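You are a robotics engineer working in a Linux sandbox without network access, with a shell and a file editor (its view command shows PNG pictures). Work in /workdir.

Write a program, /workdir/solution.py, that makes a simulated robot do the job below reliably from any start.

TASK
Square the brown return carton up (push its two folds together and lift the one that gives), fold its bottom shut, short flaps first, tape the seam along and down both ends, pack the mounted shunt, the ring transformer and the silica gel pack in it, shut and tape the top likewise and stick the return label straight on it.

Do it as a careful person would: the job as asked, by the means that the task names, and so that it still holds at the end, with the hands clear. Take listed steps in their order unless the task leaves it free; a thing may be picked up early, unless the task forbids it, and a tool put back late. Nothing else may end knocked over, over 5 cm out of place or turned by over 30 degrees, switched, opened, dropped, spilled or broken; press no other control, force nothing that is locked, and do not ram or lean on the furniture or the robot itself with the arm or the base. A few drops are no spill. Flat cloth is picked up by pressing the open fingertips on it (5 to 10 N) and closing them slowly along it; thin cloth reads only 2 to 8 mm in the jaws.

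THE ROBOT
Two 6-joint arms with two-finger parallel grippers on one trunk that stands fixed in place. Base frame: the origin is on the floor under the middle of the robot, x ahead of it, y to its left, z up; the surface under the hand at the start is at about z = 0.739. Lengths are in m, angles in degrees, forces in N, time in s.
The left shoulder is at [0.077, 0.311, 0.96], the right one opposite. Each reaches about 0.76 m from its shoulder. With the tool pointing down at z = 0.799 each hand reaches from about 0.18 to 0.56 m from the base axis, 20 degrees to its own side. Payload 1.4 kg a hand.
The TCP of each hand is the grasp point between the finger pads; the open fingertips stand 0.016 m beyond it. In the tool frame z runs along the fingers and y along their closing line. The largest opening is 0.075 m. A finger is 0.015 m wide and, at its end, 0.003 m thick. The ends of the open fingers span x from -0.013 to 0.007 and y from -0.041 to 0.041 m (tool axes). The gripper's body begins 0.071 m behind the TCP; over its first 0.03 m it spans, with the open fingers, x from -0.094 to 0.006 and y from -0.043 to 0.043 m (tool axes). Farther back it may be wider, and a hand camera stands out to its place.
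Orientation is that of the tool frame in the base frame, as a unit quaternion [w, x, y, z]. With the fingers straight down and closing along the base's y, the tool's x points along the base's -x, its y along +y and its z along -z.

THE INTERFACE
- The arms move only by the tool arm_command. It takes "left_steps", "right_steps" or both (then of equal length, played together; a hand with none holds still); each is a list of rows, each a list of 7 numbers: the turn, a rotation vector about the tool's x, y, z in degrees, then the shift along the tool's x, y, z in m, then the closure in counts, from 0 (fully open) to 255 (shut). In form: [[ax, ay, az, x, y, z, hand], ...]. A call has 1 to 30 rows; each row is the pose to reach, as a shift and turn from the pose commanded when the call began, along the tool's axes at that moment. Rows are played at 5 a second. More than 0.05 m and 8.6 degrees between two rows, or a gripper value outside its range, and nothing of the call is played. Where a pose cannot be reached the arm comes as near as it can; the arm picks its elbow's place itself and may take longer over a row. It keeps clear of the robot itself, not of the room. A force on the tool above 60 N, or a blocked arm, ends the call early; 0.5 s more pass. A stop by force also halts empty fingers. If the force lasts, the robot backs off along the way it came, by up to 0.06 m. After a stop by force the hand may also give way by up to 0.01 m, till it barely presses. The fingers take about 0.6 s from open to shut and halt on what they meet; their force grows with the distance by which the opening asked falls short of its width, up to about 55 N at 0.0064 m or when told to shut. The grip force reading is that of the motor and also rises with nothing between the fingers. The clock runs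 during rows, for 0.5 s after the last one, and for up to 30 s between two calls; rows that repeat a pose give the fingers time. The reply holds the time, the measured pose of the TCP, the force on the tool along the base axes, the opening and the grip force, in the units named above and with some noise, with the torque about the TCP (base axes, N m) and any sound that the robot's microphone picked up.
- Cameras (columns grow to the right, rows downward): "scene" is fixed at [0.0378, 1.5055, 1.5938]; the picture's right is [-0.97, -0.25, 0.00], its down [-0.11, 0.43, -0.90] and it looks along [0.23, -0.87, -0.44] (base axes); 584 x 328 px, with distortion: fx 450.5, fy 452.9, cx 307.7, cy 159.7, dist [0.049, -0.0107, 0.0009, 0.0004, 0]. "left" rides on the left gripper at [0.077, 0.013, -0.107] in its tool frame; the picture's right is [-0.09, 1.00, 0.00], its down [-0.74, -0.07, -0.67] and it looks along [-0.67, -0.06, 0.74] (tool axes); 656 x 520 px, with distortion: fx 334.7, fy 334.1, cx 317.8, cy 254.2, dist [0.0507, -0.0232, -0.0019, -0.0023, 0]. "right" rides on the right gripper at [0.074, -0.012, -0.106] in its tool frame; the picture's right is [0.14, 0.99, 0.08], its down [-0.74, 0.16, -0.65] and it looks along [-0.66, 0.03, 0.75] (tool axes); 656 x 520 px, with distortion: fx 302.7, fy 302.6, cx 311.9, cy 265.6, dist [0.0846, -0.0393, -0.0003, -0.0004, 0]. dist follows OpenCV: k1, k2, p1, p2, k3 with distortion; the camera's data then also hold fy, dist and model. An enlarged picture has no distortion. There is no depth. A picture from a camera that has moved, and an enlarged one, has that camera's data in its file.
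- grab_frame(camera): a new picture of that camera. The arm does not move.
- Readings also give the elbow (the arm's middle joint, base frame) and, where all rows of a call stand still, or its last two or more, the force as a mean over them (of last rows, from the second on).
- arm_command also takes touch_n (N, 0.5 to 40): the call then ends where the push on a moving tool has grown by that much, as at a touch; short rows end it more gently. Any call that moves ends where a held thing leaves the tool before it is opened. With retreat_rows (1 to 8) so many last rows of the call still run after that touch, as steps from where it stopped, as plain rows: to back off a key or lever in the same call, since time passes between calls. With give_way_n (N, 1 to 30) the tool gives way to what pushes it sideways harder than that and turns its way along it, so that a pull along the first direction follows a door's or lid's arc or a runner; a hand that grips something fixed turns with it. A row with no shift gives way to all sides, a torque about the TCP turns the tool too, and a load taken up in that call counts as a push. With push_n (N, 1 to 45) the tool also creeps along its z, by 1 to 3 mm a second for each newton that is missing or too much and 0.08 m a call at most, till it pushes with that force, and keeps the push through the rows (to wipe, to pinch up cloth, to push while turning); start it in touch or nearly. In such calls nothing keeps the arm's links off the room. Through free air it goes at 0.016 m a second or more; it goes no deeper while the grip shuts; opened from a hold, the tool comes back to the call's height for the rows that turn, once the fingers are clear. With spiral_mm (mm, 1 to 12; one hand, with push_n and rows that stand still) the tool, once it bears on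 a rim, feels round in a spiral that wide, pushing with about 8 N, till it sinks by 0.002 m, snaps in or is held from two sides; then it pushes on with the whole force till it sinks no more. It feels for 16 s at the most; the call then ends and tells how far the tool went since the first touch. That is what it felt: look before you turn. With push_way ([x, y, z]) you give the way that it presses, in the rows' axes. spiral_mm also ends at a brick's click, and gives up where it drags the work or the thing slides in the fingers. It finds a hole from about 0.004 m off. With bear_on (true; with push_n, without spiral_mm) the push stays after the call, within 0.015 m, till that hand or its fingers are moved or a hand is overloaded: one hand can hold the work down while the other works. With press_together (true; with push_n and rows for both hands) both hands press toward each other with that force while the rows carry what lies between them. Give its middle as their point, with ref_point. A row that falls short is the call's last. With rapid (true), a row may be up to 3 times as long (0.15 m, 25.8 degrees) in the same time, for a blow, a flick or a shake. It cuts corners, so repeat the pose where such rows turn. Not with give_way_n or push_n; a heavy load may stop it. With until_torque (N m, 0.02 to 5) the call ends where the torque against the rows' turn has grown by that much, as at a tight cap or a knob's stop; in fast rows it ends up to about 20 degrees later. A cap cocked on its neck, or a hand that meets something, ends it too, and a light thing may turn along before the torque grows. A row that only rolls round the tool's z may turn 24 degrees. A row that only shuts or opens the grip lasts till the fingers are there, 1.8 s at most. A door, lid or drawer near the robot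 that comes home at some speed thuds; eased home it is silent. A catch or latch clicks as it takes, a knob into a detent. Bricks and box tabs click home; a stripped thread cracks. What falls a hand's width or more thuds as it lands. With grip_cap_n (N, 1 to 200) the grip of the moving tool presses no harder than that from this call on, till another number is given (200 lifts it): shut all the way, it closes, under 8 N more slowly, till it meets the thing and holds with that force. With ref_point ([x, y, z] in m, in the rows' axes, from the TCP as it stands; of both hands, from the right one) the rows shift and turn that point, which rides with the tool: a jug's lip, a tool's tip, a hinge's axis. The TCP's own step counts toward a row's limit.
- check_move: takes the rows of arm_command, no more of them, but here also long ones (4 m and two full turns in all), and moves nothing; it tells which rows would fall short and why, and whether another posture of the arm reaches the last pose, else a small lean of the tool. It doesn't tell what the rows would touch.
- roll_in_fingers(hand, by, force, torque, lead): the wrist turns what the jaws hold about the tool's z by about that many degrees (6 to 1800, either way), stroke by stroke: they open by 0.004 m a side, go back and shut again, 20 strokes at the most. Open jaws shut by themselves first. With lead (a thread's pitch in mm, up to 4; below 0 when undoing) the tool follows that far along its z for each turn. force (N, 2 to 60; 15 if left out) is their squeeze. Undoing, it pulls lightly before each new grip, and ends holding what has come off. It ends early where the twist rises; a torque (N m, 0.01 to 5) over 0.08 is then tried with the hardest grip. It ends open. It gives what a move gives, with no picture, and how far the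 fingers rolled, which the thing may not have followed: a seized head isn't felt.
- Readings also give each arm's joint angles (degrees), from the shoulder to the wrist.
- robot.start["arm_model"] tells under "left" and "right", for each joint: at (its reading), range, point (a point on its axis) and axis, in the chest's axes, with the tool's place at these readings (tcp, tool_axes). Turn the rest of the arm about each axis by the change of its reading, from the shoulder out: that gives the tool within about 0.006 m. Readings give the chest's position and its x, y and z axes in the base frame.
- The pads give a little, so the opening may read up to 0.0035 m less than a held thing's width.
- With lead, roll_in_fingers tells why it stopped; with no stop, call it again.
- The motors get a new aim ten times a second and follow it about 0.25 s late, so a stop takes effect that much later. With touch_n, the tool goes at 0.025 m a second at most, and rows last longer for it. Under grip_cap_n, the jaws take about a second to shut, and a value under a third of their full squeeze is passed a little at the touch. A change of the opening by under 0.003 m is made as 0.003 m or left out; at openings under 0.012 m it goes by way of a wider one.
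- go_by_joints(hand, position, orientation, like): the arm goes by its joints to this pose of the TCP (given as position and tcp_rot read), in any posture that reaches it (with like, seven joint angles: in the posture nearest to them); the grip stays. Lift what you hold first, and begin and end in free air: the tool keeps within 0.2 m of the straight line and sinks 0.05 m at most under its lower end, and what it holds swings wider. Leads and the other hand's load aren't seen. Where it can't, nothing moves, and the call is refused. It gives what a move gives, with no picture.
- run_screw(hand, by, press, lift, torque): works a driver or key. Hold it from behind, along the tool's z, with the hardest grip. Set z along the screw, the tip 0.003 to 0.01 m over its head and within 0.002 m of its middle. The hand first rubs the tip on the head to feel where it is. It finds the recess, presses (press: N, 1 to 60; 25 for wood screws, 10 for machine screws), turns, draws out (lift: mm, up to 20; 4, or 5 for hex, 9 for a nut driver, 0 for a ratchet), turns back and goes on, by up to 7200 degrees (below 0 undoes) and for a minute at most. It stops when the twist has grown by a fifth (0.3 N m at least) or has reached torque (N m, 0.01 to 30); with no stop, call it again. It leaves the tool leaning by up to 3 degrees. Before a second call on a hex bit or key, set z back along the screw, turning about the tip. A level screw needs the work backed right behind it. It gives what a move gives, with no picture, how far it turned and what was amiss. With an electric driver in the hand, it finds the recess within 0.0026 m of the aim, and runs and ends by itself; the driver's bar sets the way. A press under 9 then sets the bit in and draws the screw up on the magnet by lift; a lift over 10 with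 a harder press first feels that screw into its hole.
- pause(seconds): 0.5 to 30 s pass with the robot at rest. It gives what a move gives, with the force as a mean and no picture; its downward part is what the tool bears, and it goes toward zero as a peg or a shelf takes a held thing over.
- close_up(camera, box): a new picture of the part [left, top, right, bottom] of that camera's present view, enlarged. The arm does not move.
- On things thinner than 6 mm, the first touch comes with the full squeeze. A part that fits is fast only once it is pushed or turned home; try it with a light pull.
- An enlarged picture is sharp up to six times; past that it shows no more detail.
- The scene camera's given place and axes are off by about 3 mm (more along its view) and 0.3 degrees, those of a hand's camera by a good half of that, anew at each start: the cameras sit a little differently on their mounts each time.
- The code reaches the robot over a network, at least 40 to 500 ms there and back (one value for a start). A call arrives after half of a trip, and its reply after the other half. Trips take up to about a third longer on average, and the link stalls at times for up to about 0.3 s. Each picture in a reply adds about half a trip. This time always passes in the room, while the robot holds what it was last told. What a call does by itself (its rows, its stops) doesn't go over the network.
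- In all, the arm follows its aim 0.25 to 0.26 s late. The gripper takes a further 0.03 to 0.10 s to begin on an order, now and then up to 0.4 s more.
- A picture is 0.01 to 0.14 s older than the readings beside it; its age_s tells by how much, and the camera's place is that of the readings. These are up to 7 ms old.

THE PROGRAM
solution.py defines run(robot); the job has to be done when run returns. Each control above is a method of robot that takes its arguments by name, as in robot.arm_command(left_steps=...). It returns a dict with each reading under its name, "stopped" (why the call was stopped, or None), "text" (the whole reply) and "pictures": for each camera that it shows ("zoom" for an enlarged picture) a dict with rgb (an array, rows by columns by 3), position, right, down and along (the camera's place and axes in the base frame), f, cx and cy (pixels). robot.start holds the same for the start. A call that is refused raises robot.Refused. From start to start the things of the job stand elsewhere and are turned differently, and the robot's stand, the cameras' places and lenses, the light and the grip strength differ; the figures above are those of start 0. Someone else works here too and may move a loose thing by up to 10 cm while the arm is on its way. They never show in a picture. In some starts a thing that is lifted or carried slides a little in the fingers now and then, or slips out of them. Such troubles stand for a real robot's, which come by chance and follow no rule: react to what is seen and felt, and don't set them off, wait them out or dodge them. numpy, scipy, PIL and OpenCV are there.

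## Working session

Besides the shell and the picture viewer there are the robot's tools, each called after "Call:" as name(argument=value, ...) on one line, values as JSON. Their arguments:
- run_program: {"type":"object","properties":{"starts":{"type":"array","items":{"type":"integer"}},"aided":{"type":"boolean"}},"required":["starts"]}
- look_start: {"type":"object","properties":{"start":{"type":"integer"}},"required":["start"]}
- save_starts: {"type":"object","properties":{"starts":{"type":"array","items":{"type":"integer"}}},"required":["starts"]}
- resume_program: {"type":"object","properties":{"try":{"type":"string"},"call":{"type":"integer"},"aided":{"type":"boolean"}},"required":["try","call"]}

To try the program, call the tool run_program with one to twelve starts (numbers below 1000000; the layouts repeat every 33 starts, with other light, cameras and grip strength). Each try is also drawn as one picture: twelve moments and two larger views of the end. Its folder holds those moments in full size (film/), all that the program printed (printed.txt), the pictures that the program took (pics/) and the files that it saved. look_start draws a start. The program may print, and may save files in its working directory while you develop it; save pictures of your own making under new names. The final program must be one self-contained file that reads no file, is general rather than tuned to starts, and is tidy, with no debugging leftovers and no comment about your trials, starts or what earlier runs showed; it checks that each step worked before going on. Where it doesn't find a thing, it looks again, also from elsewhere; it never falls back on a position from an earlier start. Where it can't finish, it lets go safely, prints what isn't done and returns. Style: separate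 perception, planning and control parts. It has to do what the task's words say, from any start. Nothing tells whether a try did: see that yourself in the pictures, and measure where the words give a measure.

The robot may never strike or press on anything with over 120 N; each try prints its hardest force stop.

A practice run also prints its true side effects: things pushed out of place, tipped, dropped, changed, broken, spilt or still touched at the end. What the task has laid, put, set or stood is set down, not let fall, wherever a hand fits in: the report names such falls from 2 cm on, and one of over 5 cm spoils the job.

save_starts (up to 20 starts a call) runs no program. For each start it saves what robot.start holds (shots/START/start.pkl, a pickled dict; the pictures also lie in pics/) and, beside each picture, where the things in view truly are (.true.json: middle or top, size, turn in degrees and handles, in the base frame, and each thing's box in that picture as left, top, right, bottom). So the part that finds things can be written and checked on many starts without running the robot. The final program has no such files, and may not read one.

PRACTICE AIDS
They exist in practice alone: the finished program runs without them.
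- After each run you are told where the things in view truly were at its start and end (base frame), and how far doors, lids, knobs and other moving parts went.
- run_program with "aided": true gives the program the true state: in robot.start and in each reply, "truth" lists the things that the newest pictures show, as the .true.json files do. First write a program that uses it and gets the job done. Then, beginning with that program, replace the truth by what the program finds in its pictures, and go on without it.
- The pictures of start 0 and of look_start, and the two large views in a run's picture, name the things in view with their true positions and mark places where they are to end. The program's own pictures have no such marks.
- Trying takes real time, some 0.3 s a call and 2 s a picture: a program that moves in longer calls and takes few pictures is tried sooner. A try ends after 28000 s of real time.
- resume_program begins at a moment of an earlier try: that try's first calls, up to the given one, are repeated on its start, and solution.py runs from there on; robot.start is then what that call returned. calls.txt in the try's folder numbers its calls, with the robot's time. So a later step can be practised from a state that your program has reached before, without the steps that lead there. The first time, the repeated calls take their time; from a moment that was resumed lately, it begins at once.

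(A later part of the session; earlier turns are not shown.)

Call:
run_program(starts=[237,173,186,253,164,166,170,176,191,193,218,161], aided=true)

```text
start 237: the program ran to its end; ended at 227 s after 91 calls; force stops 0; side effects: ret label is still touched; picture: runs/083_start237/film.png
truly, at the start (base frame, m): brown return carton middle [0.529, 0.043, 0.746], turned -118.0 degrees; mounted shunt middle [0.541, 0.314, 0.758], turned -90.0 degrees; brown return carton inside top [0.485, 0.066, 0.823], turned -118.0 degrees; ring transformer middle [0.761, 0.179, 0.761], turned -79.0 degrees; silica gel pack middle [0.443, 0.252, 0.758], turned 95.0 degrees; return label middle [0.401, -0.562, 0.819], turned -84.0 degrees; brown return carton right bottom flap middle [0.362, -0.079, 0.748], turned to -0.0 degrees (shut 90.0, open 0.0); brown return carton back bottom flap middle [0.375, -0.046, 0.755], turned to 0.0 degrees (shut 90.0, open 0.0); brown return carton back wall middle [0.458, -0.09, 0.755], turned to 178.0 degrees (shut 90.0, open 0.0); brown return carton front bottom flap middle [0.446, 0.087, 0.746], turned to 0.0 degrees (shut 90.0, open 0.0); brown return carton back top flap middle [0.541, -0.133, 0.755], turned to 0.0 degrees (shut 90.0, open 0.0); brown return carton left bottom flap middle [0.465, 0.116, 0.752], turned to 0.0 degrees (shut 90.0, open 0.0); brown return carton left wall middle [0.545, 0.074, 0.752], turned to 2.0 degrees (shut 90.0, open 0.0); brown return carton front top flap middle [0.611, -0.001, 0.746], turned to 0.0 degrees (shut 90.0, open 0.0); red tape gun middle [0.495, -0.338, 0.773], turned -24.0 degrees; brown return carton left top flap middle [0.624, 0.032, 0.752], turned to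 0.0 degrees (shut 90.0, open 0.0)
truly, at the end (base frame, m): mounted shunt middle [0.541, 0.314, 0.758], turned -90.0 degrees; brown return carton inside top [0.485, 0.066, 0.823], turned -118.0 degrees; ring transformer middle [0.761, 0.179, 0.761], turned -79.0 degrees; silica gel pack middle [0.449, 0.252, 0.758], turned 95.0 degrees; return label middle [0.38, -0.563, 0.889], turned -84.0 degrees; label feeder middle [0.427, -0.56, 0.782], turned -84.0 degrees; red tape gun middle [0.495, -0.338, 0.773], turned -24.0 degrees; brown return carton left bottom flap middle [0.465, 0.116, 0.752], turned to 0.0 degrees (shut 90.0, open 0.0); brown return carton front bottom flap middle [0.446, 0.087, 0.746], turned to 0.0 degrees (shut 90.0, open 0.0)
truly, parts that move: brown return carton right bottom flap turns from 90 (shut) to 0 (open) degrees: -0 at the start, -0 to -0 on the way, -0 at the end; brown return carton back bottom flap turns from 90 (shut) to 0 (open) degrees: 0 at the start, 0 to 0 on the way, 0 at the end; brown return carton back wall turns from 90 (shut) to 0 (open) degrees: 178 at the start, 178 to 178 on the way, 178 at the end; brown return carton front bottom flap turns from 90 (shut) to 0 (open) degrees: 0 at the start, 0 to 0 on the way, 0 at the end; brown return carton back top flap turns from 90 (shut) to 0 (open) degrees: 0 at the start, 0 to 0 on the way, 0 at the end; brown return carton left bottom flap turns from 90 (shut) to 0 (open) degrees: 0 at the start, 0 to 0 on the way, 0 at the end; brown return carton left wall turns from 90 (shut) to 0 (open) degrees: 2 at the start, 2 to 2 on the way, 2 at the end; brown return carton front top flap turns from 90 (shut) to 0 (open) degrees: 0 at the start, 0 to 0 on the way, 0 at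 the end
PEEL 90 [ -5. -21.  71.] [29. -8. 47.]
DONE
real 258 cpu 25

start 173: the program ran to its end; ended at 209 s after 89 calls; force stops 0; side effects: ret label is still touched; picture: runs/083_start173/film.png
truly, at the start (base frame, m): brown return carton middle [0.34, 0.222, 0.748], turned -85.0 degrees; mounted shunt middle [0.295, 0.398, 0.762], turned 98.0 degrees; brown return carton inside top [0.29, 0.218, 0.825], turned -85.0 degrees; ring transformer middle [0.519, 0.259, 0.766], turned 90.0 degrees; silica gel pack middle [0.524, 0.377, 0.76], turned -118.0 degrees; return label middle [0.532, -0.313, 0.822], turned -53.0 degrees; brown return carton back bottom flap middle [0.258, 0.065, 0.757], turned to 0.0 degrees (shut 90.0, open 0.0); brown return carton left wall middle [0.337, 0.257, 0.755], turned to 2.0 degrees (shut 90.0, open 0.0); brown return carton back wall middle [0.352, 0.073, 0.757], turned to 178.0 degrees (shut 90.0, open 0.0); brown return carton left bottom flap middle [0.247, 0.25, 0.755], turned to 0.0 degrees (shut 90.0, open 0.0); brown return carton left top flap middle [0.427, 0.264, 0.755], turned to 0.0 degrees (shut 90.0, open 0.0); brown return carton front bottom flap middle [0.246, 0.215, 0.748], turned to 0.0 degrees (shut 90.0, open 0.0); brown return carton front top flap middle [0.433, 0.23, 0.748], turned to 0.0 degrees (shut 90.0, open 0.0); brown return carton back top flap middle [0.445, 0.08, 0.757], turned to 0.0 degrees (shut 90.0, open 0.0); red tape gun middle [0.575, -0.104, 0.775], turned 26.0 degrees; leaflet middle [0.738, 0.273, 0.879], turned -77.0 degrees
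truly, at the end (base frame, m): brown return carton middle [0.34, 0.222, 0.748], turned -85.0 degrees; mounted shunt middle [0.295, 0.398, 0.762], turned 98.0 degrees; brown return carton inside top [0.29, 0.218, 0.825], turned -85.0 degrees; ring transformer middle [0.519, 0.259, 0.766], turned 90.0 degrees; silica gel pack middle [0.524, 0.377, 0.76], turned -118.0 degrees; return label middle [0.524, -0.321, 0.901], turned -53.0 degrees; label feeder middle [0.553, -0.297, 0.784], turned -53.0 degrees; brown return carton left bottom flap middle [0.247, 0.25, 0.755], turned to 0.0 degrees (shut 90.0, open 0.0); brown return carton left wall middle [0.337, 0.257, 0.755], turned to 2.0 degrees (shut 90.0, open 0.0); red tape gun middle [0.575, -0.104, 0.775], turned 26.0 degrees; brown return carton front bottom flap middle [0.246, 0.215, 0.748], turned to 0.0 degrees (shut 90.0, open 0.0); brown return carton left top flap middle [0.427, 0.264, 0.755], turned to 0.0 degrees (shut 90.0, open 0.0); brown return carton front top flap middle [0.433, 0.23, 0.748], turned to 0.0 degrees (shut 90.0, open 0.0); brown return carton back bottom flap middle [0.258, 0.065, 0.757], turned to 0.0 degrees (shut 90.0, open 0.0); brown return carton back wall middle [0.352, 0.073, 0.757], turned to 178.0 degrees (shut 90.0, open 0.0); brown return carton back top flap middle [0.445, 0.08, 0.757], turned to 0.0 degrees (shut 90.0, open 0.0)
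truly, parts that move: brown return carton back bottom flap turns from 90 (shut) to 0 (open) degrees: 0 at the start, 0 to 0 on the way, 0 at the end; brown return carton left wall turns from 90 (shut) to 0 (open) degrees: 2 at the start, 2 to 2 on the way, 2 at the end; brown return carton back wall turns from 90 (shut) to 0 (open) degrees: 178 at the start, 178 to 178 on the way, 178 at the end; brown return carton left bottom flap turns from 90 (shut) to 0 (open) degrees: 0 at the start, 0 to 0 on the way, 0 at the end; brown return carton left top flap turns from 90 (shut) to 0 (open) degrees: 0 at the start, 0 to 0 on the way, 0 at the end; brown return carton front bottom flap turns from 90 (shut) to 0 (open) degrees: 0 at the start, 0 to 0 on the way, 0 at the end; brown return carton front top flap turns from 90 (shut) to 0 (open) degrees: 0 at the start, 0 to 0 on the way, 0 at the end; brown return carton back top flap turns from 90 (shut) to 0 (open) degrees: 0 at the start, 0 to 0 on the way, 0 at the end
PEEL 88 [-1. -3. 80.] [29. -2. 51.]
DONE
real 244 cpu 29

start 186: the program ran to its end; ended at 244 s after 93 calls; force stops 0; side effects: ret label is still touched; picture: runs/083_start186/film.png
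truly, at the start (base frame, m): brown return carton middle [0.49, 0.09, 0.751], turned -118.0 degrees; mounted shunt middle [0.477, 0.356, 0.764], turned 151.0 degrees; brown return carton inside top [0.446, 0.113, 0.827], turned -118.0 degrees; ring transformer middle [0.376, 0.284, 0.766], turned 3.0 degrees; silica gel pack middle [0.693, 0.295, 0.763], turned 164.0 degrees; return label middle [0.369, -0.491, 0.824], turned -72.0 degrees; brown return carton back bottom flap middle [0.337, 0.001, 0.76], turned to 0.0 degrees (shut 90.0, open 0.0); brown return carton back wall middle [0.42, -0.043, 0.76], turned to 178.0 degrees (shut 90.0, open 0.0); brown return carton front bottom flap middle [0.407, 0.134, 0.751], turned to 0.0 degrees (shut 90.0, open 0.0); brown return carton back top flap middle [0.504, -0.086, 0.76], turned to 0.0 degrees (shut 90.0, open 0.0); brown return carton left bottom flap middle [0.427, 0.163, 0.757], turned to 0.0 degrees (shut 90.0, open 0.0); brown return carton left wall middle [0.506, 0.121, 0.757], turned to 2.0 degrees (shut 90.0, open 0.0); red tape gun middle [0.422, -0.303, 0.778], turned 8.0 degrees; brown return carton front top flap middle [0.573, 0.047, 0.751], turned to 0.0 degrees (shut 90.0, open 0.0); brown return carton left top flap middle [0.586, 0.079, 0.757], turned to 0.0 degrees (shut 90.0, open 0.0)
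truly, at the end (base frame, m): brown return carton middle [0.49, 0.09, 0.751], turned -118.0 degrees; mounted shunt middle [0.477, 0.356, 0.764], turned 151.0 degrees; brown return carton inside top [0.446, 0.113, 0.827], turned -118.0 degrees; ring transformer middle [0.376, 0.284, 0.766], turned 3.0 degrees; silica gel pack middle [0.705, 0.3, 0.763], turned 163.0 degrees; return label middle [0.35, -0.496, 0.896], turned -83.0 degrees; label feeder middle [0.394, -0.483, 0.786], turned -72.0 degrees; red tape gun middle [0.422, -0.303, 0.778], turned 8.0 degrees; brown return carton left bottom flap middle [0.427, 0.163, 0.757], turned to 0.0 degrees (shut 90.0, open 0.0); brown return carton front bottom flap middle [0.407, 0.134, 0.751], turned to 0.0 degrees (shut 90.0, open 0.0); brown return carton left wall middle [0.506, 0.121, 0.757], turned to 2.0 degrees (shut 90.0, open 0.0)
truly, parts that move: brown return carton back bottom flap turns from 90 (shut) to 0 (open) degrees: 0 at the start, 0 to 0 on the way, 0 at the end; brown return carton back wall turns from 90 (shut) to 0 (open) degrees: 178 at the start, 178 to 178 on the way, 178 at the end; brown return carton front bottom flap turns from 90 (shut) to 0 (open) degrees: 0 at the start, 0 to 0 on the way, 0 at the end; brown return carton back top flap turns from 90 (shut) to 0 (open) degrees: 0 at the start, 0 to 0 on the way, 0 at the end; brown return carton left bottom flap turns from 90 (shut) to 0 (open) degrees: 0 at the start, 0 to 0 on the way, 0 at the end; brown return carton left wall turns from 90 (shut) to 0 (open) degrees: 2 at the start, 2 to 2 on the way, 2 at the end; brown return carton front top flap turns from 90 (shut) to 0 (open) degrees: 0 at the start, 0 to 0 on the way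, 0 at the end; brown return carton left top flap turns from 90 (shut) to 0 (open) degrees: 0 at the start, 0 to 0 on the way, 0 at the end
PEEL 92 [ -4. -21.  73.] [ 28. -10.  44.]
DONE
real 282 cpu 29

start 253: the program ran to its end; ended at 234 s after 95 calls; force stops 0; side effects: ret label is still touched; picture: runs/083_start253/film.png
truly, at the start (base frame, m): brown return carton middle [0.454, 0.063, 0.75], turned -68.0 degrees; mounted shunt middle [0.437, 0.248, 0.764], turned -161.0 degrees; brown return carton inside top [0.408, 0.044, 0.826], turned -68.0 degrees; ring transformer middle [0.474, 0.457, 0.766], turned -148.0 degrees; silica gel pack middle [0.552, 0.314, 0.761], turned 55.0 degrees; return label middle [0.386, -0.498, 0.823], turned -65.0 degrees; brown return carton front bottom flap middle [0.367, 0.027, 0.75], turned to 0.0 degrees (shut 90.0, open 0.0); brown return carton back bottom flap middle [0.424, -0.112, 0.759], turned to 0.0 degrees (shut 90.0, open 0.0); brown return carton left bottom flap middle [0.357, 0.061, 0.756], turned to 0.0 degrees (shut 90.0, open 0.0); brown return carton back wall middle [0.511, -0.076, 0.759], turned to 178.0 degrees (shut 90.0, open 0.0); brown return carton left wall middle [0.441, 0.095, 0.756], turned to 2.0 degrees (shut 90.0, open 0.0); red tape gun middle [0.48, -0.27, 0.777], turned -16.0 degrees; brown return carton left top flap middle [0.524, 0.129, 0.756], turned to 0.0 degrees (shut 90.0, open 0.0); brown return carton front top flap middle [0.541, 0.098, 0.75], turned to 0.0 degrees (shut 90.0, open 0.0); brown return carton back top flap middle [0.598, -0.041, 0.759], turned to 0.0 degrees (shut 90.0, open 0.0)
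truly, at the end (base frame, m): mounted shunt middle [0.437, 0.248, 0.764], turned -161.0 degrees; brown return carton inside top [0.408, 0.044, 0.826], turned -68.0 degrees; ring transformer middle [0.474, 0.457, 0.766], turned -148.0 degrees; silica gel pack middle [0.555, 0.316, 0.761], turned 54.0 degrees; return label middle [0.369, -0.504, 0.893], turned -74.0 degrees; label feeder middle [0.41, -0.487, 0.785], turned -65.0 degrees; red tape gun middle [0.48, -0.27, 0.777], turned -16.0 degrees; brown return carton left bottom flap middle [0.357, 0.061, 0.756], turned to 0.0 degrees (shut 90.0, open 0.0); brown return carton left wall middle [0.441, 0.095, 0.756], turned to 2.0 degrees (shut 90.0, open 0.0); brown return carton back bottom flap middle [0.424, -0.112, 0.759], turned to 0.0 degrees (shut 90.0, open 0.0)
truly, parts that move: brown return carton front bottom flap turns from 90 (shut) to 0 (open) degrees: 0 at the start, 0 to 0 on the way, 0 at the end; brown return carton back bottom flap turns from 90 (shut) to 0 (open) degrees: 0 at the start, 0 to 0 on the way, 0 at the end; brown return carton left bottom flap turns from 90 (shut) to 0 (open) degrees: 0 at the start, 0 to 0 on the way, 0 at the end; brown return carton back wall turns from 90 (shut) to 0 (open) degrees: 178 at the start, 178 to 178 on the way, 178 at the end; brown return carton left wall turns from 90 (shut) to 0 (open) degrees: 2 at the start, 2 to 2 on the way, 2 at the end; brown return carton left top flap turns from 90 (shut) to 0 (open) degrees: 0 at the start, 0 to 0 on the way, 0 at the end; brown return carton front top flap turns from 90 (shut) to 0 (open) degrees: 0 at the start, 0 to 0 on the way, 0 at the end; brown return carton back top flap turns from 90 (shut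) to 0 (open) degrees: 0 at the start, 0 to 0 on the way, 0 at the end
PEEL 94 [ -3. -19.  71.] [25. -7. 52.]
DONE
real 262 cpu 24

start 164: the program ran to its end; ended at 227 s after 93 calls; force stops 0; side effects: ret label is still touched; picture: runs/083_start164/film.png
truly, at the start (base frame, m): brown return carton middle [0.474, -0.024, 0.74], turned -98.0 degrees; mounted shunt middle [0.485, 0.333, 0.754], turned -71.0 degrees; brown return carton inside top [0.425, -0.017, 0.816], turned -98.0 degrees; ring transformer middle [0.33, 0.116, 0.757], turned 143.0 degrees; silica gel pack middle [0.575, 0.346, 0.751], turned -117.0 degrees; return label middle [0.405, -0.554, 0.813], turned -69.0 degrees; brown return carton left bottom flap middle [0.39, 0.024, 0.746], turned to 0.0 degrees (shut 90.0, open 0.0); brown return carton front bottom flap middle [0.381, -0.01, 0.74], turned to 0.0 degrees (shut 90.0, open 0.0); brown return carton back bottom flap middle [0.36, -0.159, 0.749], turned to 0.0 degrees (shut 90.0, open 0.0); brown return carton left wall middle [0.479, 0.011, 0.746], turned to 2.0 degrees (shut 90.0, open 0.0); brown return carton back wall middle [0.453, -0.172, 0.749], turned to 178.0 degrees (shut 90.0, open 0.0); brown return carton left top flap middle [0.568, -0.002, 0.746], turned to 0.0 degrees (shut 90.0, open 0.0); red tape gun middle [0.404, -0.358, 0.767], turned -2.0 degrees; brown return carton back top flap middle [0.545, -0.186, 0.749], turned to 0.0 degrees (shut 90.0, open 0.0); brown return carton front top flap middle [0.567, -0.037, 0.74], turned to 0.0 degrees (shut 90.0, open 0.0)
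truly, at the end (base frame, m): brown return carton middle [0.474, -0.024, 0.74], turned -98.0 degrees; mounted shunt middle [0.485, 0.333, 0.754], turned -71.0 degrees; brown return carton inside top [0.425, -0.017, 0.816], turned -98.0 degrees; ring transformer middle [0.33, 0.116, 0.757], turned 143.0 degrees; silica gel pack middle [0.572, 0.347, 0.751], turned -118.0 degrees; return label middle [0.385, -0.558, 0.885], turned -70.0 degrees; label feeder middle [0.429, -0.545, 0.775], turned -69.0 degrees; red tape gun middle [0.404, -0.358, 0.767], turned -2.0 degrees; brown return carton back wall middle [0.453, -0.172, 0.749], turned to 178.0 degrees (shut 90.0, open 0.0); brown return carton back bottom flap middle [0.36, -0.159, 0.749], turned to 0.0 degrees (shut 90.0, open 0.0)
truly, parts that move: brown return carton left bottom flap turns from 90 (shut) to 0 (open) degrees: 0 at the start, 0 to 0 on the way, 0 at the end; brown return carton front bottom flap turns from 90 (shut) to 0 (open) degrees: 0 at the start, 0 to 0 on the way, 0 at the end; brown return carton back bottom flap turns from 90 (shut) to 0 (open) degrees: 0 at the start, 0 to 0 on the way, 0 at the end; brown return carton left wall turns from 90 (shut) to 0 (open) degrees: 2 at the start, 2 to 2 on the way, 2 at the end; brown return carton back wall turns from 90 (shut) to 0 (open) degrees: 178 at the start, 178 to 178 on the way, 178 at the end; brown return carton left top flap turns from 90 (shut) to 0 (open) degrees: 0 at the start, 0 to 0 on the way, 0 at the end; brown return carton back top flap turns from 90 (shut) to 0 (open) degrees: 0 at the start, 0 to 0 on the way, 0 at the end; brown return carton front top flap turns from 90 (shut) to 0 (open) degrees: 0 at the start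, 0 to 0 on the way, 0 at the end
PEEL 92 [ -2. -19.  72.] [26. -7. 49.]
DONE
real 258 cpu 25

start 166: the program ran to its end; ended at 248 s after 113 calls; force stops 0; side effects: ret label is still touched; picture: runs/083_start166/film.png
truly, at the start (base frame, m): brown return carton middle [0.495, 0.048, 0.751], turned -122.0 degrees; mounted shunt middle [0.495, 0.327, 0.765], turned -120.0 degrees; brown return carton inside top [0.453, 0.074, 0.827], turned -122.0 degrees; ring transformer middle [0.4, 0.363, 0.766], turned 31.0 degrees; silica gel pack middle [0.637, 0.355, 0.762], turned -104.0 degrees; return label middle [0.45, -0.472, 0.824], turned -136.0 degrees; brown return carton right bottom flap middle [0.321, -0.062, 0.753], turned to -0.0 degrees (shut 90.0, open 0.0); brown return carton back bottom flap middle [0.336, -0.03, 0.76], turned to 0.0 degrees (shut 90.0, open 0.0); brown return carton back wall middle [0.416, -0.079, 0.76], turned to 178.0 degrees (shut 90.0, open 0.0); brown return carton back top flap middle [0.496, -0.129, 0.76], turned to 0.0 degrees (shut 90.0, open 0.0); brown return carton front bottom flap middle [0.415, 0.098, 0.751], turned to 0.0 degrees (shut 90.0, open 0.0); brown return carton left bottom flap middle [0.437, 0.125, 0.757], turned to 0.0 degrees (shut 90.0, open 0.0); brown return carton left wall middle [0.513, 0.078, 0.757], turned to 2.0 degrees (shut 90.0, open 0.0); red tape gun middle [0.493, -0.31, 0.778], turned 38.0 degrees; brown return carton front top flap middle [0.575, -0.001, 0.751], turned to 0.0 degrees (shut 90.0, open 0.0); brown return carton left top flap middle [0.59, 0.031, 0.757], turned to 0.0 degrees (shut 90.0, open 0.0)
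truly, at the end (base frame, m): mounted shunt middle [0.495, 0.327, 0.765], turned -120.0 degrees; brown return carton inside top [0.453, 0.074, 0.827], turned -122.0 degrees; ring transformer middle [0.4, 0.363, 0.766], turned 31.0 degrees; silica gel pack middle [0.624, 0.348, 0.762], turned -113.0 degrees; return label middle [0.437, -0.458, 0.89], turned -135.0 degrees; label feeder middle [0.468, -0.491, 0.786], turned -136.0 degrees; red tape gun middle [0.493, -0.31, 0.778], turned 38.0 degrees; brown return carton right top flap middle [0.474, -0.156, 0.753], turned to -0.0 degrees (shut 90.0, open 0.0); brown return carton back top flap middle [0.496, -0.129, 0.76], turned to 0.0 degrees (shut 90.0, open 0.0); brown return carton right wall middle [0.398, -0.109, 0.753], turned to 2.0 degrees (shut 90.0, open 0.0); brown return carton back wall middle [0.416, -0.079, 0.76], turned to 178.0 degrees (shut 90.0, open 0.0); brown return carton left bottom flap middle [0.437, 0.125, 0.757], turned to 0.0 degrees (shut 90.0, open 0.0); brown return carton front bottom flap middle [0.415, 0.098, 0.751], turned to 0.0 degrees (shut 90.0, open 0.0); brown return carton right bottom flap middle [0.321, -0.062, 0.753], turned to -0.0 degrees (shut 90.0, open 0.0)
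truly, parts that move: brown return carton right bottom flap turns from 90 (shut) to 0 (open) degrees: -0 at the start, -0 to -0 on the way, -0 at the end; brown return carton back bottom flap turns from 90 (shut) to 0 (open) degrees: 0 at the start, 0 to 0 on the way, 0 at the end; brown return carton back wall turns from 90 (shut) to 0 (open) degrees: 178 at the start, 178 to 178 on the way, 178 at the end; brown return carton back top flap turns from 90 (shut) to 0 (open) degrees: 0 at the start, 0 to 0 on the way, 0 at the end; brown return carton front bottom flap turns from 90 (shut) to 0 (open) degrees: 0 at the start, 0 to 0 on the way, 0 at the end; brown return carton left bottom flap turns from 90 (shut) to 0 (open) degrees: 0 at the start, 0 to 0 on the way, 0 at the end; brown return carton left wall turns from 90 (shut) to 0 (open) degrees: 2 at the start, 2 to 2 on the way, 2 at the end; brown return carton front top flap turns from 90 (shut) to 0 (open) degrees: 0 at the start, 0 to 0 on the way, 0 at the end
Trouble while trying to silica: a move was stopped: stopped in row 9 (left hand): the held thing left the tool; the commanded pose is now the measured one.
PEEL 112 [ -3. -22.  67.] [ 2.  9. 60.]
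DONE
real 280 cpu 26

start 170: the program ran to its end; ended at 192 s after 79 calls; force stops 0; side effects: ret label is still touched; picture: runs/083_start170/film.png
truly, at the start (base frame, m): brown return carton middle [0.467, 0.126, 0.744], turned -68.0 degrees; mounted shunt middle [0.417, 0.38, 0.757], turned 33.0 degrees; brown return carton inside top [0.421, 0.107, 0.82], turned -68.0 degrees; ring transformer middle [0.569, 0.372, 0.76], turned -101.0 degrees; silica gel pack middle [0.759, 0.108, 0.755], turned 42.0 degrees; return label middle [0.629, -0.458, 0.817], turned -85.0 degrees; brown return carton back bottom flap middle [0.435, -0.048, 0.753], turned to 0.0 degrees (shut 90.0, open 0.0); brown return carton right bottom flap middle [0.451, -0.08, 0.746], turned to -0.0 degrees (shut 90.0, open 0.0); brown return carton front bottom flap middle [0.38, 0.091, 0.744], turned to 0.0 degrees (shut 90.0, open 0.0); brown return carton left bottom flap middle [0.37, 0.125, 0.75], turned to 0.0 degrees (shut 90.0, open 0.0); brown return carton back wall middle [0.522, -0.014, 0.753], turned to 178.0 degrees (shut 90.0, open 0.0); brown return carton right wall middle [0.535, -0.047, 0.746], turned to 2.0 degrees (shut 90.0, open 0.0); brown return carton left wall middle [0.454, 0.158, 0.75], turned to 2.0 degrees (shut 90.0, open 0.0); brown return carton back top flap middle [0.609, 0.021, 0.753], turned to 0.0 degrees (shut 90.0, open 0.0); brown return carton right top flap middle [0.619, -0.013, 0.746], turned to -0.0 degrees (shut 90.0, open 0.0); brown return carton front top flap middle [0.554, 0.16, 0.744], turned to 0.0 degrees (shut 90.0, open 0.0)
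truly, at the end (base frame, m): brown return carton middle [0.467, 0.126, 0.744], turned -68.0 degrees; mounted shunt middle [0.417, 0.38, 0.757], turned 33.0 degrees; brown return carton inside top [0.421, 0.107, 0.82], turned -68.0 degrees; ring transformer middle [0.569, 0.372, 0.76], turned -101.0 degrees; silica gel pack middle [0.759, 0.108, 0.755], turned 42.0 degrees; return label middle [0.615, -0.457, 0.891], turned -85.0 degrees; label feeder middle [0.654, -0.455, 0.779], turned -85.0 degrees; red tape gun middle [0.707, -0.258, 0.771], turned -13.0 degrees; brown return carton left bottom flap middle [0.37, 0.125, 0.75], turned to 0.0 degrees (shut 90.0, open 0.0); brown return carton left wall middle [0.454, 0.158, 0.75], turned to 2.0 degrees (shut 90.0, open 0.0); brown return carton front bottom flap middle [0.38, 0.091, 0.744], turned to 0.0 degrees (shut 90.0, open 0.0); brown return carton left top flap middle [0.538, 0.191, 0.75], turned to 0.0 degrees (shut 90.0, open 0.0); brown return carton right bottom flap middle [0.451, -0.08, 0.746], turned to -0.0 degrees (shut 90.0, open 0.0); brown return carton right wall middle [0.535, -0.047, 0.746], turned to 2.0 degrees (shut 90.0, open 0.0)
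truly, parts that move: brown return carton back bottom flap turns from 90 (shut) to 0 (open) degrees: 0 at the start, 0 to 0 on the way, 0 at the end; brown return carton right bottom flap turns from 90 (shut) to 0 (open) degrees: -0 at the start, -0 to -0 on the way, -0 at the end; brown return carton front bottom flap turns from 90 (shut) to 0 (open) degrees: 0 at the start, 0 to 0 on the way, 0 at the end; brown return carton left bottom flap turns from 90 (shut) to 0 (open) degrees: 0 at the start, 0 to 0 on the way, 0 at the end; brown return carton back wall turns from 90 (shut) to 0 (open) degrees: 178 at the start, 178 to 178 on the way, 178 at the end; brown return carton right wall turns from 90 (shut) to 0 (open) degrees: 2 at the start, 2 to 2 on the way, 2 at the end; brown return carton left wall turns from 90 (shut) to 0 (open) degrees: 2 at the start, 2 to 2 on the way, 2 at the end; brown return carton back top flap turns from 90 (shut) to 0 (open) degrees: 0 at the start, 0 to 0 on the way, 0 at the end
PEEL 78 [ -9. -14.  75.] [34. -8. 35.]
DONE
real 223 cpu 25

start 176: the program ran to its end; ended at 202 s after 80 calls; force stops 0; side effects: ret label is still touched; picture: runs/083_start176/film.png
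truly, at the start (base frame, m): mounted shunt middle [0.533, 0.412, 0.755], turned -20.0 degrees; brown return carton inside top [0.483, 0.147, 0.819], turned -158.0 degrees; ring transformer middle [0.372, 0.331, 0.759], turned -128.0 degrees; silica gel pack middle [0.638, 0.33, 0.755], turned -95.0 degrees; return label middle [0.421, -0.411, 0.816], turned -123.0 degrees; brown return carton right wall middle [0.331, 0.03, 0.745], turned to 2.0 degrees (shut 90.0, open 0.0); brown return carton back wall middle [0.364, 0.044, 0.752], turned to 178.0 degrees (shut 90.0, open 0.0); brown return carton right top flap middle [0.365, -0.053, 0.745], turned to -0.0 degrees (shut 90.0, open 0.0); brown return carton back top flap middle [0.399, -0.043, 0.752], turned to 0.0 degrees (shut 90.0, open 0.0); brown return carton right bottom flap middle [0.297, 0.113, 0.745], turned to -0.0 degrees (shut 90.0, open 0.0); brown return carton back bottom flap middle [0.328, 0.13, 0.752], turned to 0.0 degrees (shut 90.0, open 0.0); brown return carton front top flap middle [0.538, 0.014, 0.743], turned to 0.0 degrees (shut 90.0, open 0.0); red tape gun middle [0.42, -0.24, 0.77], turned -21.0 degrees; brown return carton front bottom flap middle [0.466, 0.188, 0.743], turned to 0.0 degrees (shut 90.0, open 0.0); brown return carton left wall middle [0.535, 0.114, 0.749], turned to 2.0 degrees (shut 90.0, open 0.0); brown return carton left top flap middle [0.569, 0.031, 0.749], turned to 0.0 degrees (shut 90.0, open 0.0)
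truly, at the end (base frame, m): brown return carton middle [0.502, 0.101, 0.743], turned -158.0 degrees; mounted shunt middle [0.533, 0.412, 0.755], turned -20.0 degrees; brown return carton inside top [0.483, 0.147, 0.819], turned -158.0 degrees; ring transformer middle [0.372, 0.331, 0.759], turned -128.0 degrees; silica gel pack middle [0.638, 0.33, 0.755], turned -95.0 degrees; return label middle [0.402, -0.4, 0.889], turned -123.0 degrees; label feeder middle [0.443, -0.425, 0.778], turned -123.0 degrees; red tape gun middle [0.42, -0.24, 0.77], turned -21.0 degrees; brown return carton back bottom flap middle [0.328, 0.13, 0.752], turned to 0.0 degrees (shut 90.0, open 0.0); brown return carton right top flap middle [0.365, -0.053, 0.745], turned to -0.0 degrees (shut 90.0, open 0.0); brown return carton back top flap middle [0.399, -0.043, 0.752], turned to 0.0 degrees (shut 90.0, open 0.0); brown return carton right bottom flap middle [0.297, 0.113, 0.745], turned to -0.0 degrees (shut 90.0, open 0.0); brown return carton front bottom flap middle [0.466, 0.188, 0.743], turned to 0.0 degrees (shut 90.0, open 0.0); brown return carton left bottom flap middle [0.5, 0.197, 0.749], turned to 0.0 degrees (shut 90.0, open 0.0)
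truly, parts that move: brown return carton right wall turns from 90 (shut) to 0 (open) degrees: 2 at the start, 2 to 2 on the way, 2 at the end; brown return carton back wall turns from 90 (shut) to 0 (open) degrees: 178 at the start, 178 to 178 on the way, 178 at the end; brown return carton right top flap turns from 90 (shut) to 0 (open) degrees: -0 at the start, -0 to -0 on the way, -0 at the end; brown return carton back top flap turns from 90 (shut) to 0 (open) degrees: 0 at the start, 0 to 0 on the way, 0 at the end; brown return carton right bottom flap turns from 90 (shut) to 0 (open) degrees: -0 at the start, -0 to -0 on the way, -0 at the end; brown return carton back bottom flap turns from 90 (shut) to 0 (open) degrees: 0 at the start, 0 to 0 on the way, 0 at the end; brown return carton front top flap turns from 90 (shut) to 0 (open) degrees: 0 at the start, 0 to 0 on the way, 0 at the end; brown return carton front bottom flap turns from 90 (shut) to 0 (open) degrees: 0 at the start, 0 to 0 on the way, 0 at the end
PEEL 79 [ -1. -23.  73.] [ 3.  8. 56.]
DONE
real 233 cpu 24

start 191: the program ran to its end; ended at 214 s after 92 calls; force stops 0; side effects: ret label is still touched; picture: runs/083_start191/film.png
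truly, at the start (base frame, m): brown return carton middle [0.465, 0.173, 0.732], turned -104.0 degrees; mounted shunt middle [0.493, 0.56, 0.745], turned -152.0 degrees; brown return carton inside top [0.417, 0.185, 0.809], turned -104.0 degrees; ring transformer middle [0.456, 0.351, 0.75], turned 176.0 degrees; silica gel pack middle [0.65, 0.322, 0.744], turned 1.0 degrees; return label middle [0.511, -0.42, 0.806], turned -72.0 degrees; brown return carton right bottom flap middle [0.332, 0.016, 0.735], turned to -0.0 degrees (shut 90.0, open 0.0); brown return carton back bottom flap middle [0.337, 0.051, 0.741], turned to 0.0 degrees (shut 90.0, open 0.0); brown return carton left bottom flap middle [0.386, 0.229, 0.739], turned to 0.0 degrees (shut 90.0, open 0.0); brown return carton front bottom flap middle [0.374, 0.196, 0.732], turned to 0.0 degrees (shut 90.0, open 0.0); brown return carton back wall middle [0.428, 0.028, 0.741], turned to 178.0 degrees (shut 90.0, open 0.0); brown return carton left wall middle [0.474, 0.207, 0.739], turned to 2.0 degrees (shut 90.0, open 0.0); brown return carton back top flap middle [0.519, 0.005, 0.741], turned to 0.0 degrees (shut 90.0, open 0.0); brown return carton left top flap middle [0.561, 0.185, 0.739], turned to 0.0 degrees (shut 90.0, open 0.0); brown return carton front top flap middle [0.556, 0.15, 0.732], turned to 0.0 degrees (shut 90.0, open 0.0); red tape gun middle [0.552, -0.241, 0.759], turned -5.0 degrees
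truly, at the end (base frame, m): mounted shunt middle [0.493, 0.56, 0.745], turned -152.0 degrees; brown return carton inside top [0.417, 0.185, 0.809], turned -104.0 degrees; ring transformer middle [0.456, 0.351, 0.75], turned 176.0 degrees; silica gel pack middle [0.647, 0.32, 0.744], turned 0.0 degrees; return label middle [0.493, -0.424, 0.873], turned -71.0 degrees; label feeder middle [0.536, -0.412, 0.768], turned -72.0 degrees; red tape gun middle [0.552, -0.241, 0.759], turned -5.0 degrees; brown return carton left bottom flap middle [0.386, 0.229, 0.739], turned to 0.0 degrees (shut 90.0, open 0.0); brown return carton front bottom flap middle [0.374, 0.196, 0.732], turned to 0.0 degrees (shut 90.0, open 0.0); brown return carton left wall middle [0.474, 0.207, 0.739], turned to 2.0 degrees (shut 90.0, open 0.0); brown return carton back bottom flap middle [0.337, 0.051, 0.741], turned to 0.0 degrees (shut 90.0, open 0.0)
truly, parts that move: brown return carton right bottom flap turns from 90 (shut) to 0 (open) degrees: -0 at the start, -0 to -0 on the way, -0 at the end; brown return carton back bottom flap turns from 90 (shut) to 0 (open) degrees: 0 at the start, 0 to 0 on the way, 0 at the end; brown return carton left bottom flap turns from 90 (shut) to 0 (open) degrees: 0 at the start, 0 to 0 on the way, 0 at the end; brown return carton front bottom flap turns from 90 (shut) to 0 (open) degrees: 0 at the start, 0 to 0 on the way, 0 at the end; brown return carton back wall turns from 90 (shut) to 0 (open) degrees: 178 at the start, 178 to 178 on the way, 178 at the end; brown return carton left wall turns from 90 (shut) to 0 (open) degrees: 2 at the start, 2 to 2 on the way, 2 at the end; brown return carton back top flap turns from 90 (shut) to 0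 (open) degrees: 0 at the start, 0 to 0 on the way, 0 at the end; brown return carton left top flap turns from 90 (shut) to 0 (open) degrees: 0 at the start, 0 to 0 on the way, 0 at the end
PEEL 91 [ -3. -18.  68.] [28. -7. 50.]
DONE
real 248 cpu 24

start 193: the program ran to its end; ended at 234 s after 98 calls; force stops 0; side effects: ret label is still touched; picture: runs/083_start193/film.png
truly, at the start (base frame, m): brown return carton middle [0.458, 0.25, 0.733], turned -81.0 degrees; mounted shunt middle [0.659, 0.234, 0.746], turned 40.0 degrees; brown return carton inside top [0.409, 0.242, 0.81], turned -81.0 degrees; ring transformer middle [0.398, 0.591, 0.75], turned 90.0 degrees; silica gel pack middle [0.351, 0.421, 0.746], turned 126.0 degrees; return label middle [0.642, -0.242, 0.807], turned -81.0 degrees; brown return carton back bottom flap middle [0.389, 0.087, 0.742], turned to 0.0 degrees (shut 90.0, open 0.0); brown return carton right bottom flap middle [0.398, 0.053, 0.736], turned to -0.0 degrees (shut 90.0, open 0.0); brown return carton left bottom flap middle [0.363, 0.27, 0.74], turned to 0.0 degrees (shut 90.0, open 0.0); brown return carton front bottom flap middle [0.365, 0.235, 0.733], turned to 0.0 degrees (shut 90.0, open 0.0); brown return carton back wall middle [0.481, 0.102, 0.742], turned to 178.0 degrees (shut 90.0, open 0.0); brown return carton left wall middle [0.452, 0.285, 0.74], turned to 2.0 degrees (shut 90.0, open 0.0); brown return carton left top flap middle [0.541, 0.299, 0.74], turned to 0.0 degrees (shut 90.0, open 0.0); red tape gun middle [0.527, -0.103, 0.761], turned 8.0 degrees; brown return carton back top flap middle [0.574, 0.116, 0.742], turned to 0.0 degrees (shut 90.0, open 0.0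); brown return carton front top flap middle [0.55, 0.265, 0.733], turned to 0.0 degrees (shut 90.0, open 0.0)
truly, at the end (base frame, m): brown return carton middle [0.458, 0.25, 0.733], turned -81.0 degrees; mounted shunt middle [0.659, 0.234, 0.746], turned 40.0 degrees; brown return carton inside top [0.409, 0.242, 0.81], turned -81.0 degrees; ring transformer middle [0.398, 0.591, 0.75], turned 90.0 degrees; silica gel pack middle [0.35, 0.422, 0.746], turned 125.0 degrees; return label middle [0.632, -0.243, 0.88], turned -82.0 degrees; label feeder middle [0.668, -0.238, 0.769], turned -81.0 degrees; red tape gun middle [0.527, -0.103, 0.761], turned 8.0 degrees; brown return carton left bottom flap middle [0.363, 0.27, 0.74], turned to 0.0 degrees (shut 90.0, open 0.0); brown return carton front bottom flap middle [0.365, 0.235, 0.733], turned to 0.0 degrees (shut 90.0, open 0.0); brown return carton left wall middle [0.452, 0.285, 0.74], turned to 2.0 degrees (shut 90.0, open 0.0); brown return carton right wall middle [0.487, 0.067, 0.736], turned to 2.0 degrees (shut 90.0, open 0.0); brown return carton left top flap middle [0.541, 0.299, 0.74], turned to 0.0 degrees (shut 90.0, open 0.0); brown return carton back top flap middle [0.574, 0.116, 0.742], turned to 0.0 degrees (shut 90.0, open 0.0); brown return carton back wall middle [0.481, 0.102, 0.742], turned to 178.0 degrees (shut 90.0, open 0.0); brown return carton front top flap middle [0.55, 0.265, 0.733], turned to 0.0 degrees (shut 90.0, open 0.0)
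truly, parts that move: brown return carton back bottom flap turns from 90 (shut) to 0 (open) degrees: 0 at the start, 0 to 0 on the way, 0 at the end; brown return carton right bottom flap turns from 90 (shut) to 0 (open) degrees: -0 at the start, -0 to -0 on the way, -0 at the end; brown return carton left bottom flap turns from 90 (shut) to 0 (open) degrees: 0 at the start, 0 to 0 on the way, 0 at the end; brown return carton front bottom flap turns from 90 (shut) to 0 (open) degrees: 0 at the start, 0 to 0 on the way, 0 at the end; brown return carton back wall turns from 90 (shut) to 0 (open) degrees: 178 at the start, 178 to 178 on the way, 178 at the end; brown return carton left wall turns from 90 (shut) to 0 (open) degrees: 2 at the start, 2 to 2 on the way, 2 at the end; brown return carton left top flap turns from 90 (shut) to 0 (open) degrees: 0 at the start, 0 to 0 on the way, 0 at the end; brown return carton back top flap turns from 90 (shut) to 0 (open) degrees: 0 at the start, 0 to 0 on the way, 0 at the end
PEEL 97 [ -4. -13.  75.] [ 1. 14. 53.]
DONE
real 261 cpu 26

start 218: the program ran to its end; ended at 214 s after 94 calls; force stops 0; side effects: ret label is still touched; picture: runs/083_start218/film.png
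truly, at the start (base frame, m): brown return carton middle [0.414, 0.092, 0.748], turned -3.0 degrees; mounted shunt middle [0.296, 0.326, 0.76], turned 106.0 degrees; brown return carton inside top [0.411, 0.043, 0.824], turned -3.0 degrees; ring transformer middle [0.443, 0.341, 0.765], turned 140.0 degrees; silica gel pack middle [0.393, 0.477, 0.759], turned -63.0 degrees; return label middle [0.677, -0.362, 0.821], turned -66.0 degrees; brown return carton left bottom flap middle [0.374, 0.004, 0.754], turned to 0.0 degrees (shut 90.0, open 0.0); brown return carton left top flap middle [0.384, 0.184, 0.754], turned to 0.0 degrees (shut 90.0, open 0.0); brown return carton front bottom flap middle [0.408, -0.002, 0.748], turned to 0.0 degrees (shut 90.0, open 0.0); brown return carton front top flap middle [0.419, 0.186, 0.748], turned to 0.0 degrees (shut 90.0, open 0.0); brown return carton left wall middle [0.379, 0.094, 0.754], turned to 2.0 degrees (shut 90.0, open 0.0); brown return carton back top flap middle [0.569, 0.177, 0.757], turned to 0.0 degrees (shut 90.0, open 0.0); brown return carton back bottom flap middle [0.558, -0.01, 0.757], turned to 0.0 degrees (shut 90.0, open 0.0); red tape gun middle [0.539, -0.181, 0.775], turned 9.0 degrees; brown return carton back wall middle [0.563, 0.084, 0.757], turned to 178.0 degrees (shut 90.0, open 0.0); brown return carton right top flap middle [0.604, 0.171, 0.75], turned to -0.0 degrees (shut 90.0, open 0.0)
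truly, at the end (base frame, m): brown return carton middle [0.414, 0.092, 0.748], turned -3.0 degrees; mounted shunt middle [0.296, 0.326, 0.76], turned 106.0 degrees; brown return carton inside top [0.411, 0.043, 0.824], turned -3.0 degrees; ring transformer middle [0.443, 0.341, 0.765], turned 140.0 degrees; silica gel pack middle [0.392, 0.477, 0.759], turned -63.0 degrees; return label middle [0.669, -0.364, 0.893], turned -66.0 degrees; label feeder middle [0.701, -0.352, 0.783], turned -66.0 degrees; red tape gun middle [0.539, -0.181, 0.775], turned 9.0 degrees; brown return carton left top flap middle [0.384, 0.184, 0.754], turned to 0.0 degrees (shut 90.0, open 0.0); brown return carton front top flap middle [0.419, 0.186, 0.748], turned to 0.0 degrees (shut 90.0, open 0.0); brown return carton back bottom flap middle [0.558, -0.01, 0.757], turned to 0.0 degrees (shut 90.0, open 0.0); brown return carton left wall middle [0.379, 0.094, 0.754], turned to 2.0 degrees (shut 90.0, open 0.0)
truly, parts that move: brown return carton left bottom flap turns from 90 (shut) to 0 (open) degrees: 0 at the start, 0 to 0 on the way, 0 at the end; brown return carton left top flap turns from 90 (shut) to 0 (open) degrees: 0 at the start, 0 to 0 on the way, 0 at the end; brown return carton front bottom flap turns from 90 (shut) to 0 (open) degrees: 0 at the start, 0 to 0 on the way, 0 at the end; brown return carton front top flap turns from 90 (shut) to 0 (open) degrees: 0 at the start, 0 to 0 on the way, 0 at the end; brown return carton left wall turns from 90 (shut) to 0 (open) degrees: 2 at the start, 2 to 2 on the way, 2 at the end; brown return carton back top flap turns from 90 (shut) to 0 (open) degrees: 0 at the start, 0 to 0 on the way, 0 at the end; brown return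 carton back bottom flap turns from 90 (shut) to 0 (open) degrees: 0 at the start, 0 to 0 on the way, 0 at the end; brown return carton back wall turns from 90 (shut) to 0 (open) degrees: 178 at the start, 178 to 178 on the way, 178 at the end
PEEL 93 [-5. -7. 72.] [ 30. -13.  47.]
DONE
real 247 cpu 26

start 161: the program ran to its end; ended at 209 s after 93 calls; force stops 0; side effects: ret label is still touched; picture: runs/083_start161/film.png
truly, at the start (base frame, m): brown return carton middle [0.337, 0.128, 0.742], turned -64.0 degrees; mounted shunt middle [0.399, 0.391, 0.756], turned 96.0 degrees; brown return carton inside top [0.292, 0.107, 0.818], turned -64.0 degrees; ring transformer middle [0.516, 0.264, 0.759], turned 133.0 degrees; silica gel pack middle [0.442, 0.492, 0.755], turned 173.0 degrees; return label middle [0.641, -0.363, 0.815], turned -107.0 degrees; brown return carton back bottom flap middle [0.318, -0.048, 0.751], turned to 0.0 degrees (shut 90.0, open 0.0); brown return carton front bottom flap middle [0.253, 0.087, 0.742], turned to 0.0 degrees (shut 90.0, open 0.0); brown return carton back wall middle [0.402, -0.007, 0.751], turned to 178.0 degrees (shut 90.0, open 0.0); brown return carton left bottom flap middle [0.241, 0.121, 0.748], turned to 0.0 degrees (shut 90.0, open 0.0); brown return carton left wall middle [0.322, 0.16, 0.748], turned to 2.0 degrees (shut 90.0, open 0.0); brown return carton left top flap middle [0.403, 0.199, 0.748], turned to 0.0 degrees (shut 90.0, open 0.0); brown return carton back top flap middle [0.487, 0.034, 0.751], turned to 0.0 degrees (shut 90.0, open 0.0); brown return carton front top flap middle [0.422, 0.169, 0.742], turned to 0.0 degrees (shut 90.0, open 0.0); red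 tape gun middle [0.54, -0.171, 0.769], turned -5.0 degrees
truly, at the end (base frame, m): brown return carton middle [0.337, 0.128, 0.742], turned -64.0 degrees; mounted shunt middle [0.399, 0.391, 0.756], turned 96.0 degrees; brown return carton inside top [0.292, 0.107, 0.818], turned -64.0 degrees; ring transformer middle [0.516, 0.264, 0.759], turned 133.0 degrees; silica gel pack middle [0.442, 0.493, 0.755], turned 173.0 degrees; return label middle [0.633, -0.361, 0.887], turned -108.0 degrees; label feeder middle [0.666, -0.371, 0.777], turned -107.0 degrees; red tape gun middle [0.54, -0.171, 0.769], turned -5.0 degrees; brown return carton left top flap middle [0.403, 0.199, 0.748], turned to 0.0 degrees (shut 90.0, open 0.0); brown return carton left wall middle [0.322, 0.16, 0.748], turned to 2.0 degrees (shut 90.0, open 0.0); brown return carton left bottom flap middle [0.241, 0.121, 0.748], turned to 0.0 degrees (shut 90.0, open 0.0); brown return carton front top flap middle [0.422, 0.169, 0.742], turned to 0.0 degrees (shut 90.0, open 0.0); brown return carton front bottom flap middle [0.253, 0.087, 0.742], turned to 0.0 degrees (shut 90.0, open 0.0); brown return carton back wall middle [0.402, -0.007, 0.751], turned to 178.0 degrees (shut 90.0, open 0.0); brown return carton back top flap middle [0.487, 0.034, 0.751], turned to 0.0 degrees (shut 90.0, open 0.0); brown return carton back bottom flap middle [0.318, -0.048, 0.751], turned to 0.0 degrees (shut 90.0, open 0.0)
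truly, parts that move: brown return carton back bottom flap turns from 90 (shut) to 0 (open) degrees: 0 at the start, 0 to 0 on the way, 0 at the end; brown return carton front bottom flap turns from 90 (shut) to 0 (open) degrees: 0 at the start, 0 to 0 on the way, 0 at the end; brown return carton back wall turns from 90 (shut) to 0 (open) degrees: 178 at the start, 178 to 178 on the way, 178 at the end; brown return carton left bottom flap turns from 90 (shut) to 0 (open) degrees: 0 at the start, 0 to 0 on the way, 0 at the end; brown return carton left wall turns from 90 (shut) to 0 (open) degrees: 2 at the start, 2 to 2 on the way, 2 at the end; brown return carton left top flap turns from 90 (shut) to 0 (open) degrees: 0 at the start, 0 to 0 on the way, 0 at the end; brown return carton back top flap turns from 90 (shut) to 0 (open) degrees: 0 at the start, 0 to 0 on the way, 0 at the end; brown return carton front top flap turns from 90 (shut) to 0 (open) degrees: 0 at the start, 0 to 0 on the way, 0 at the end
PEEL 92 [ -3. -11.  72.] [ 2. 16. 56.]
DONE
real 242 cpu 25
```

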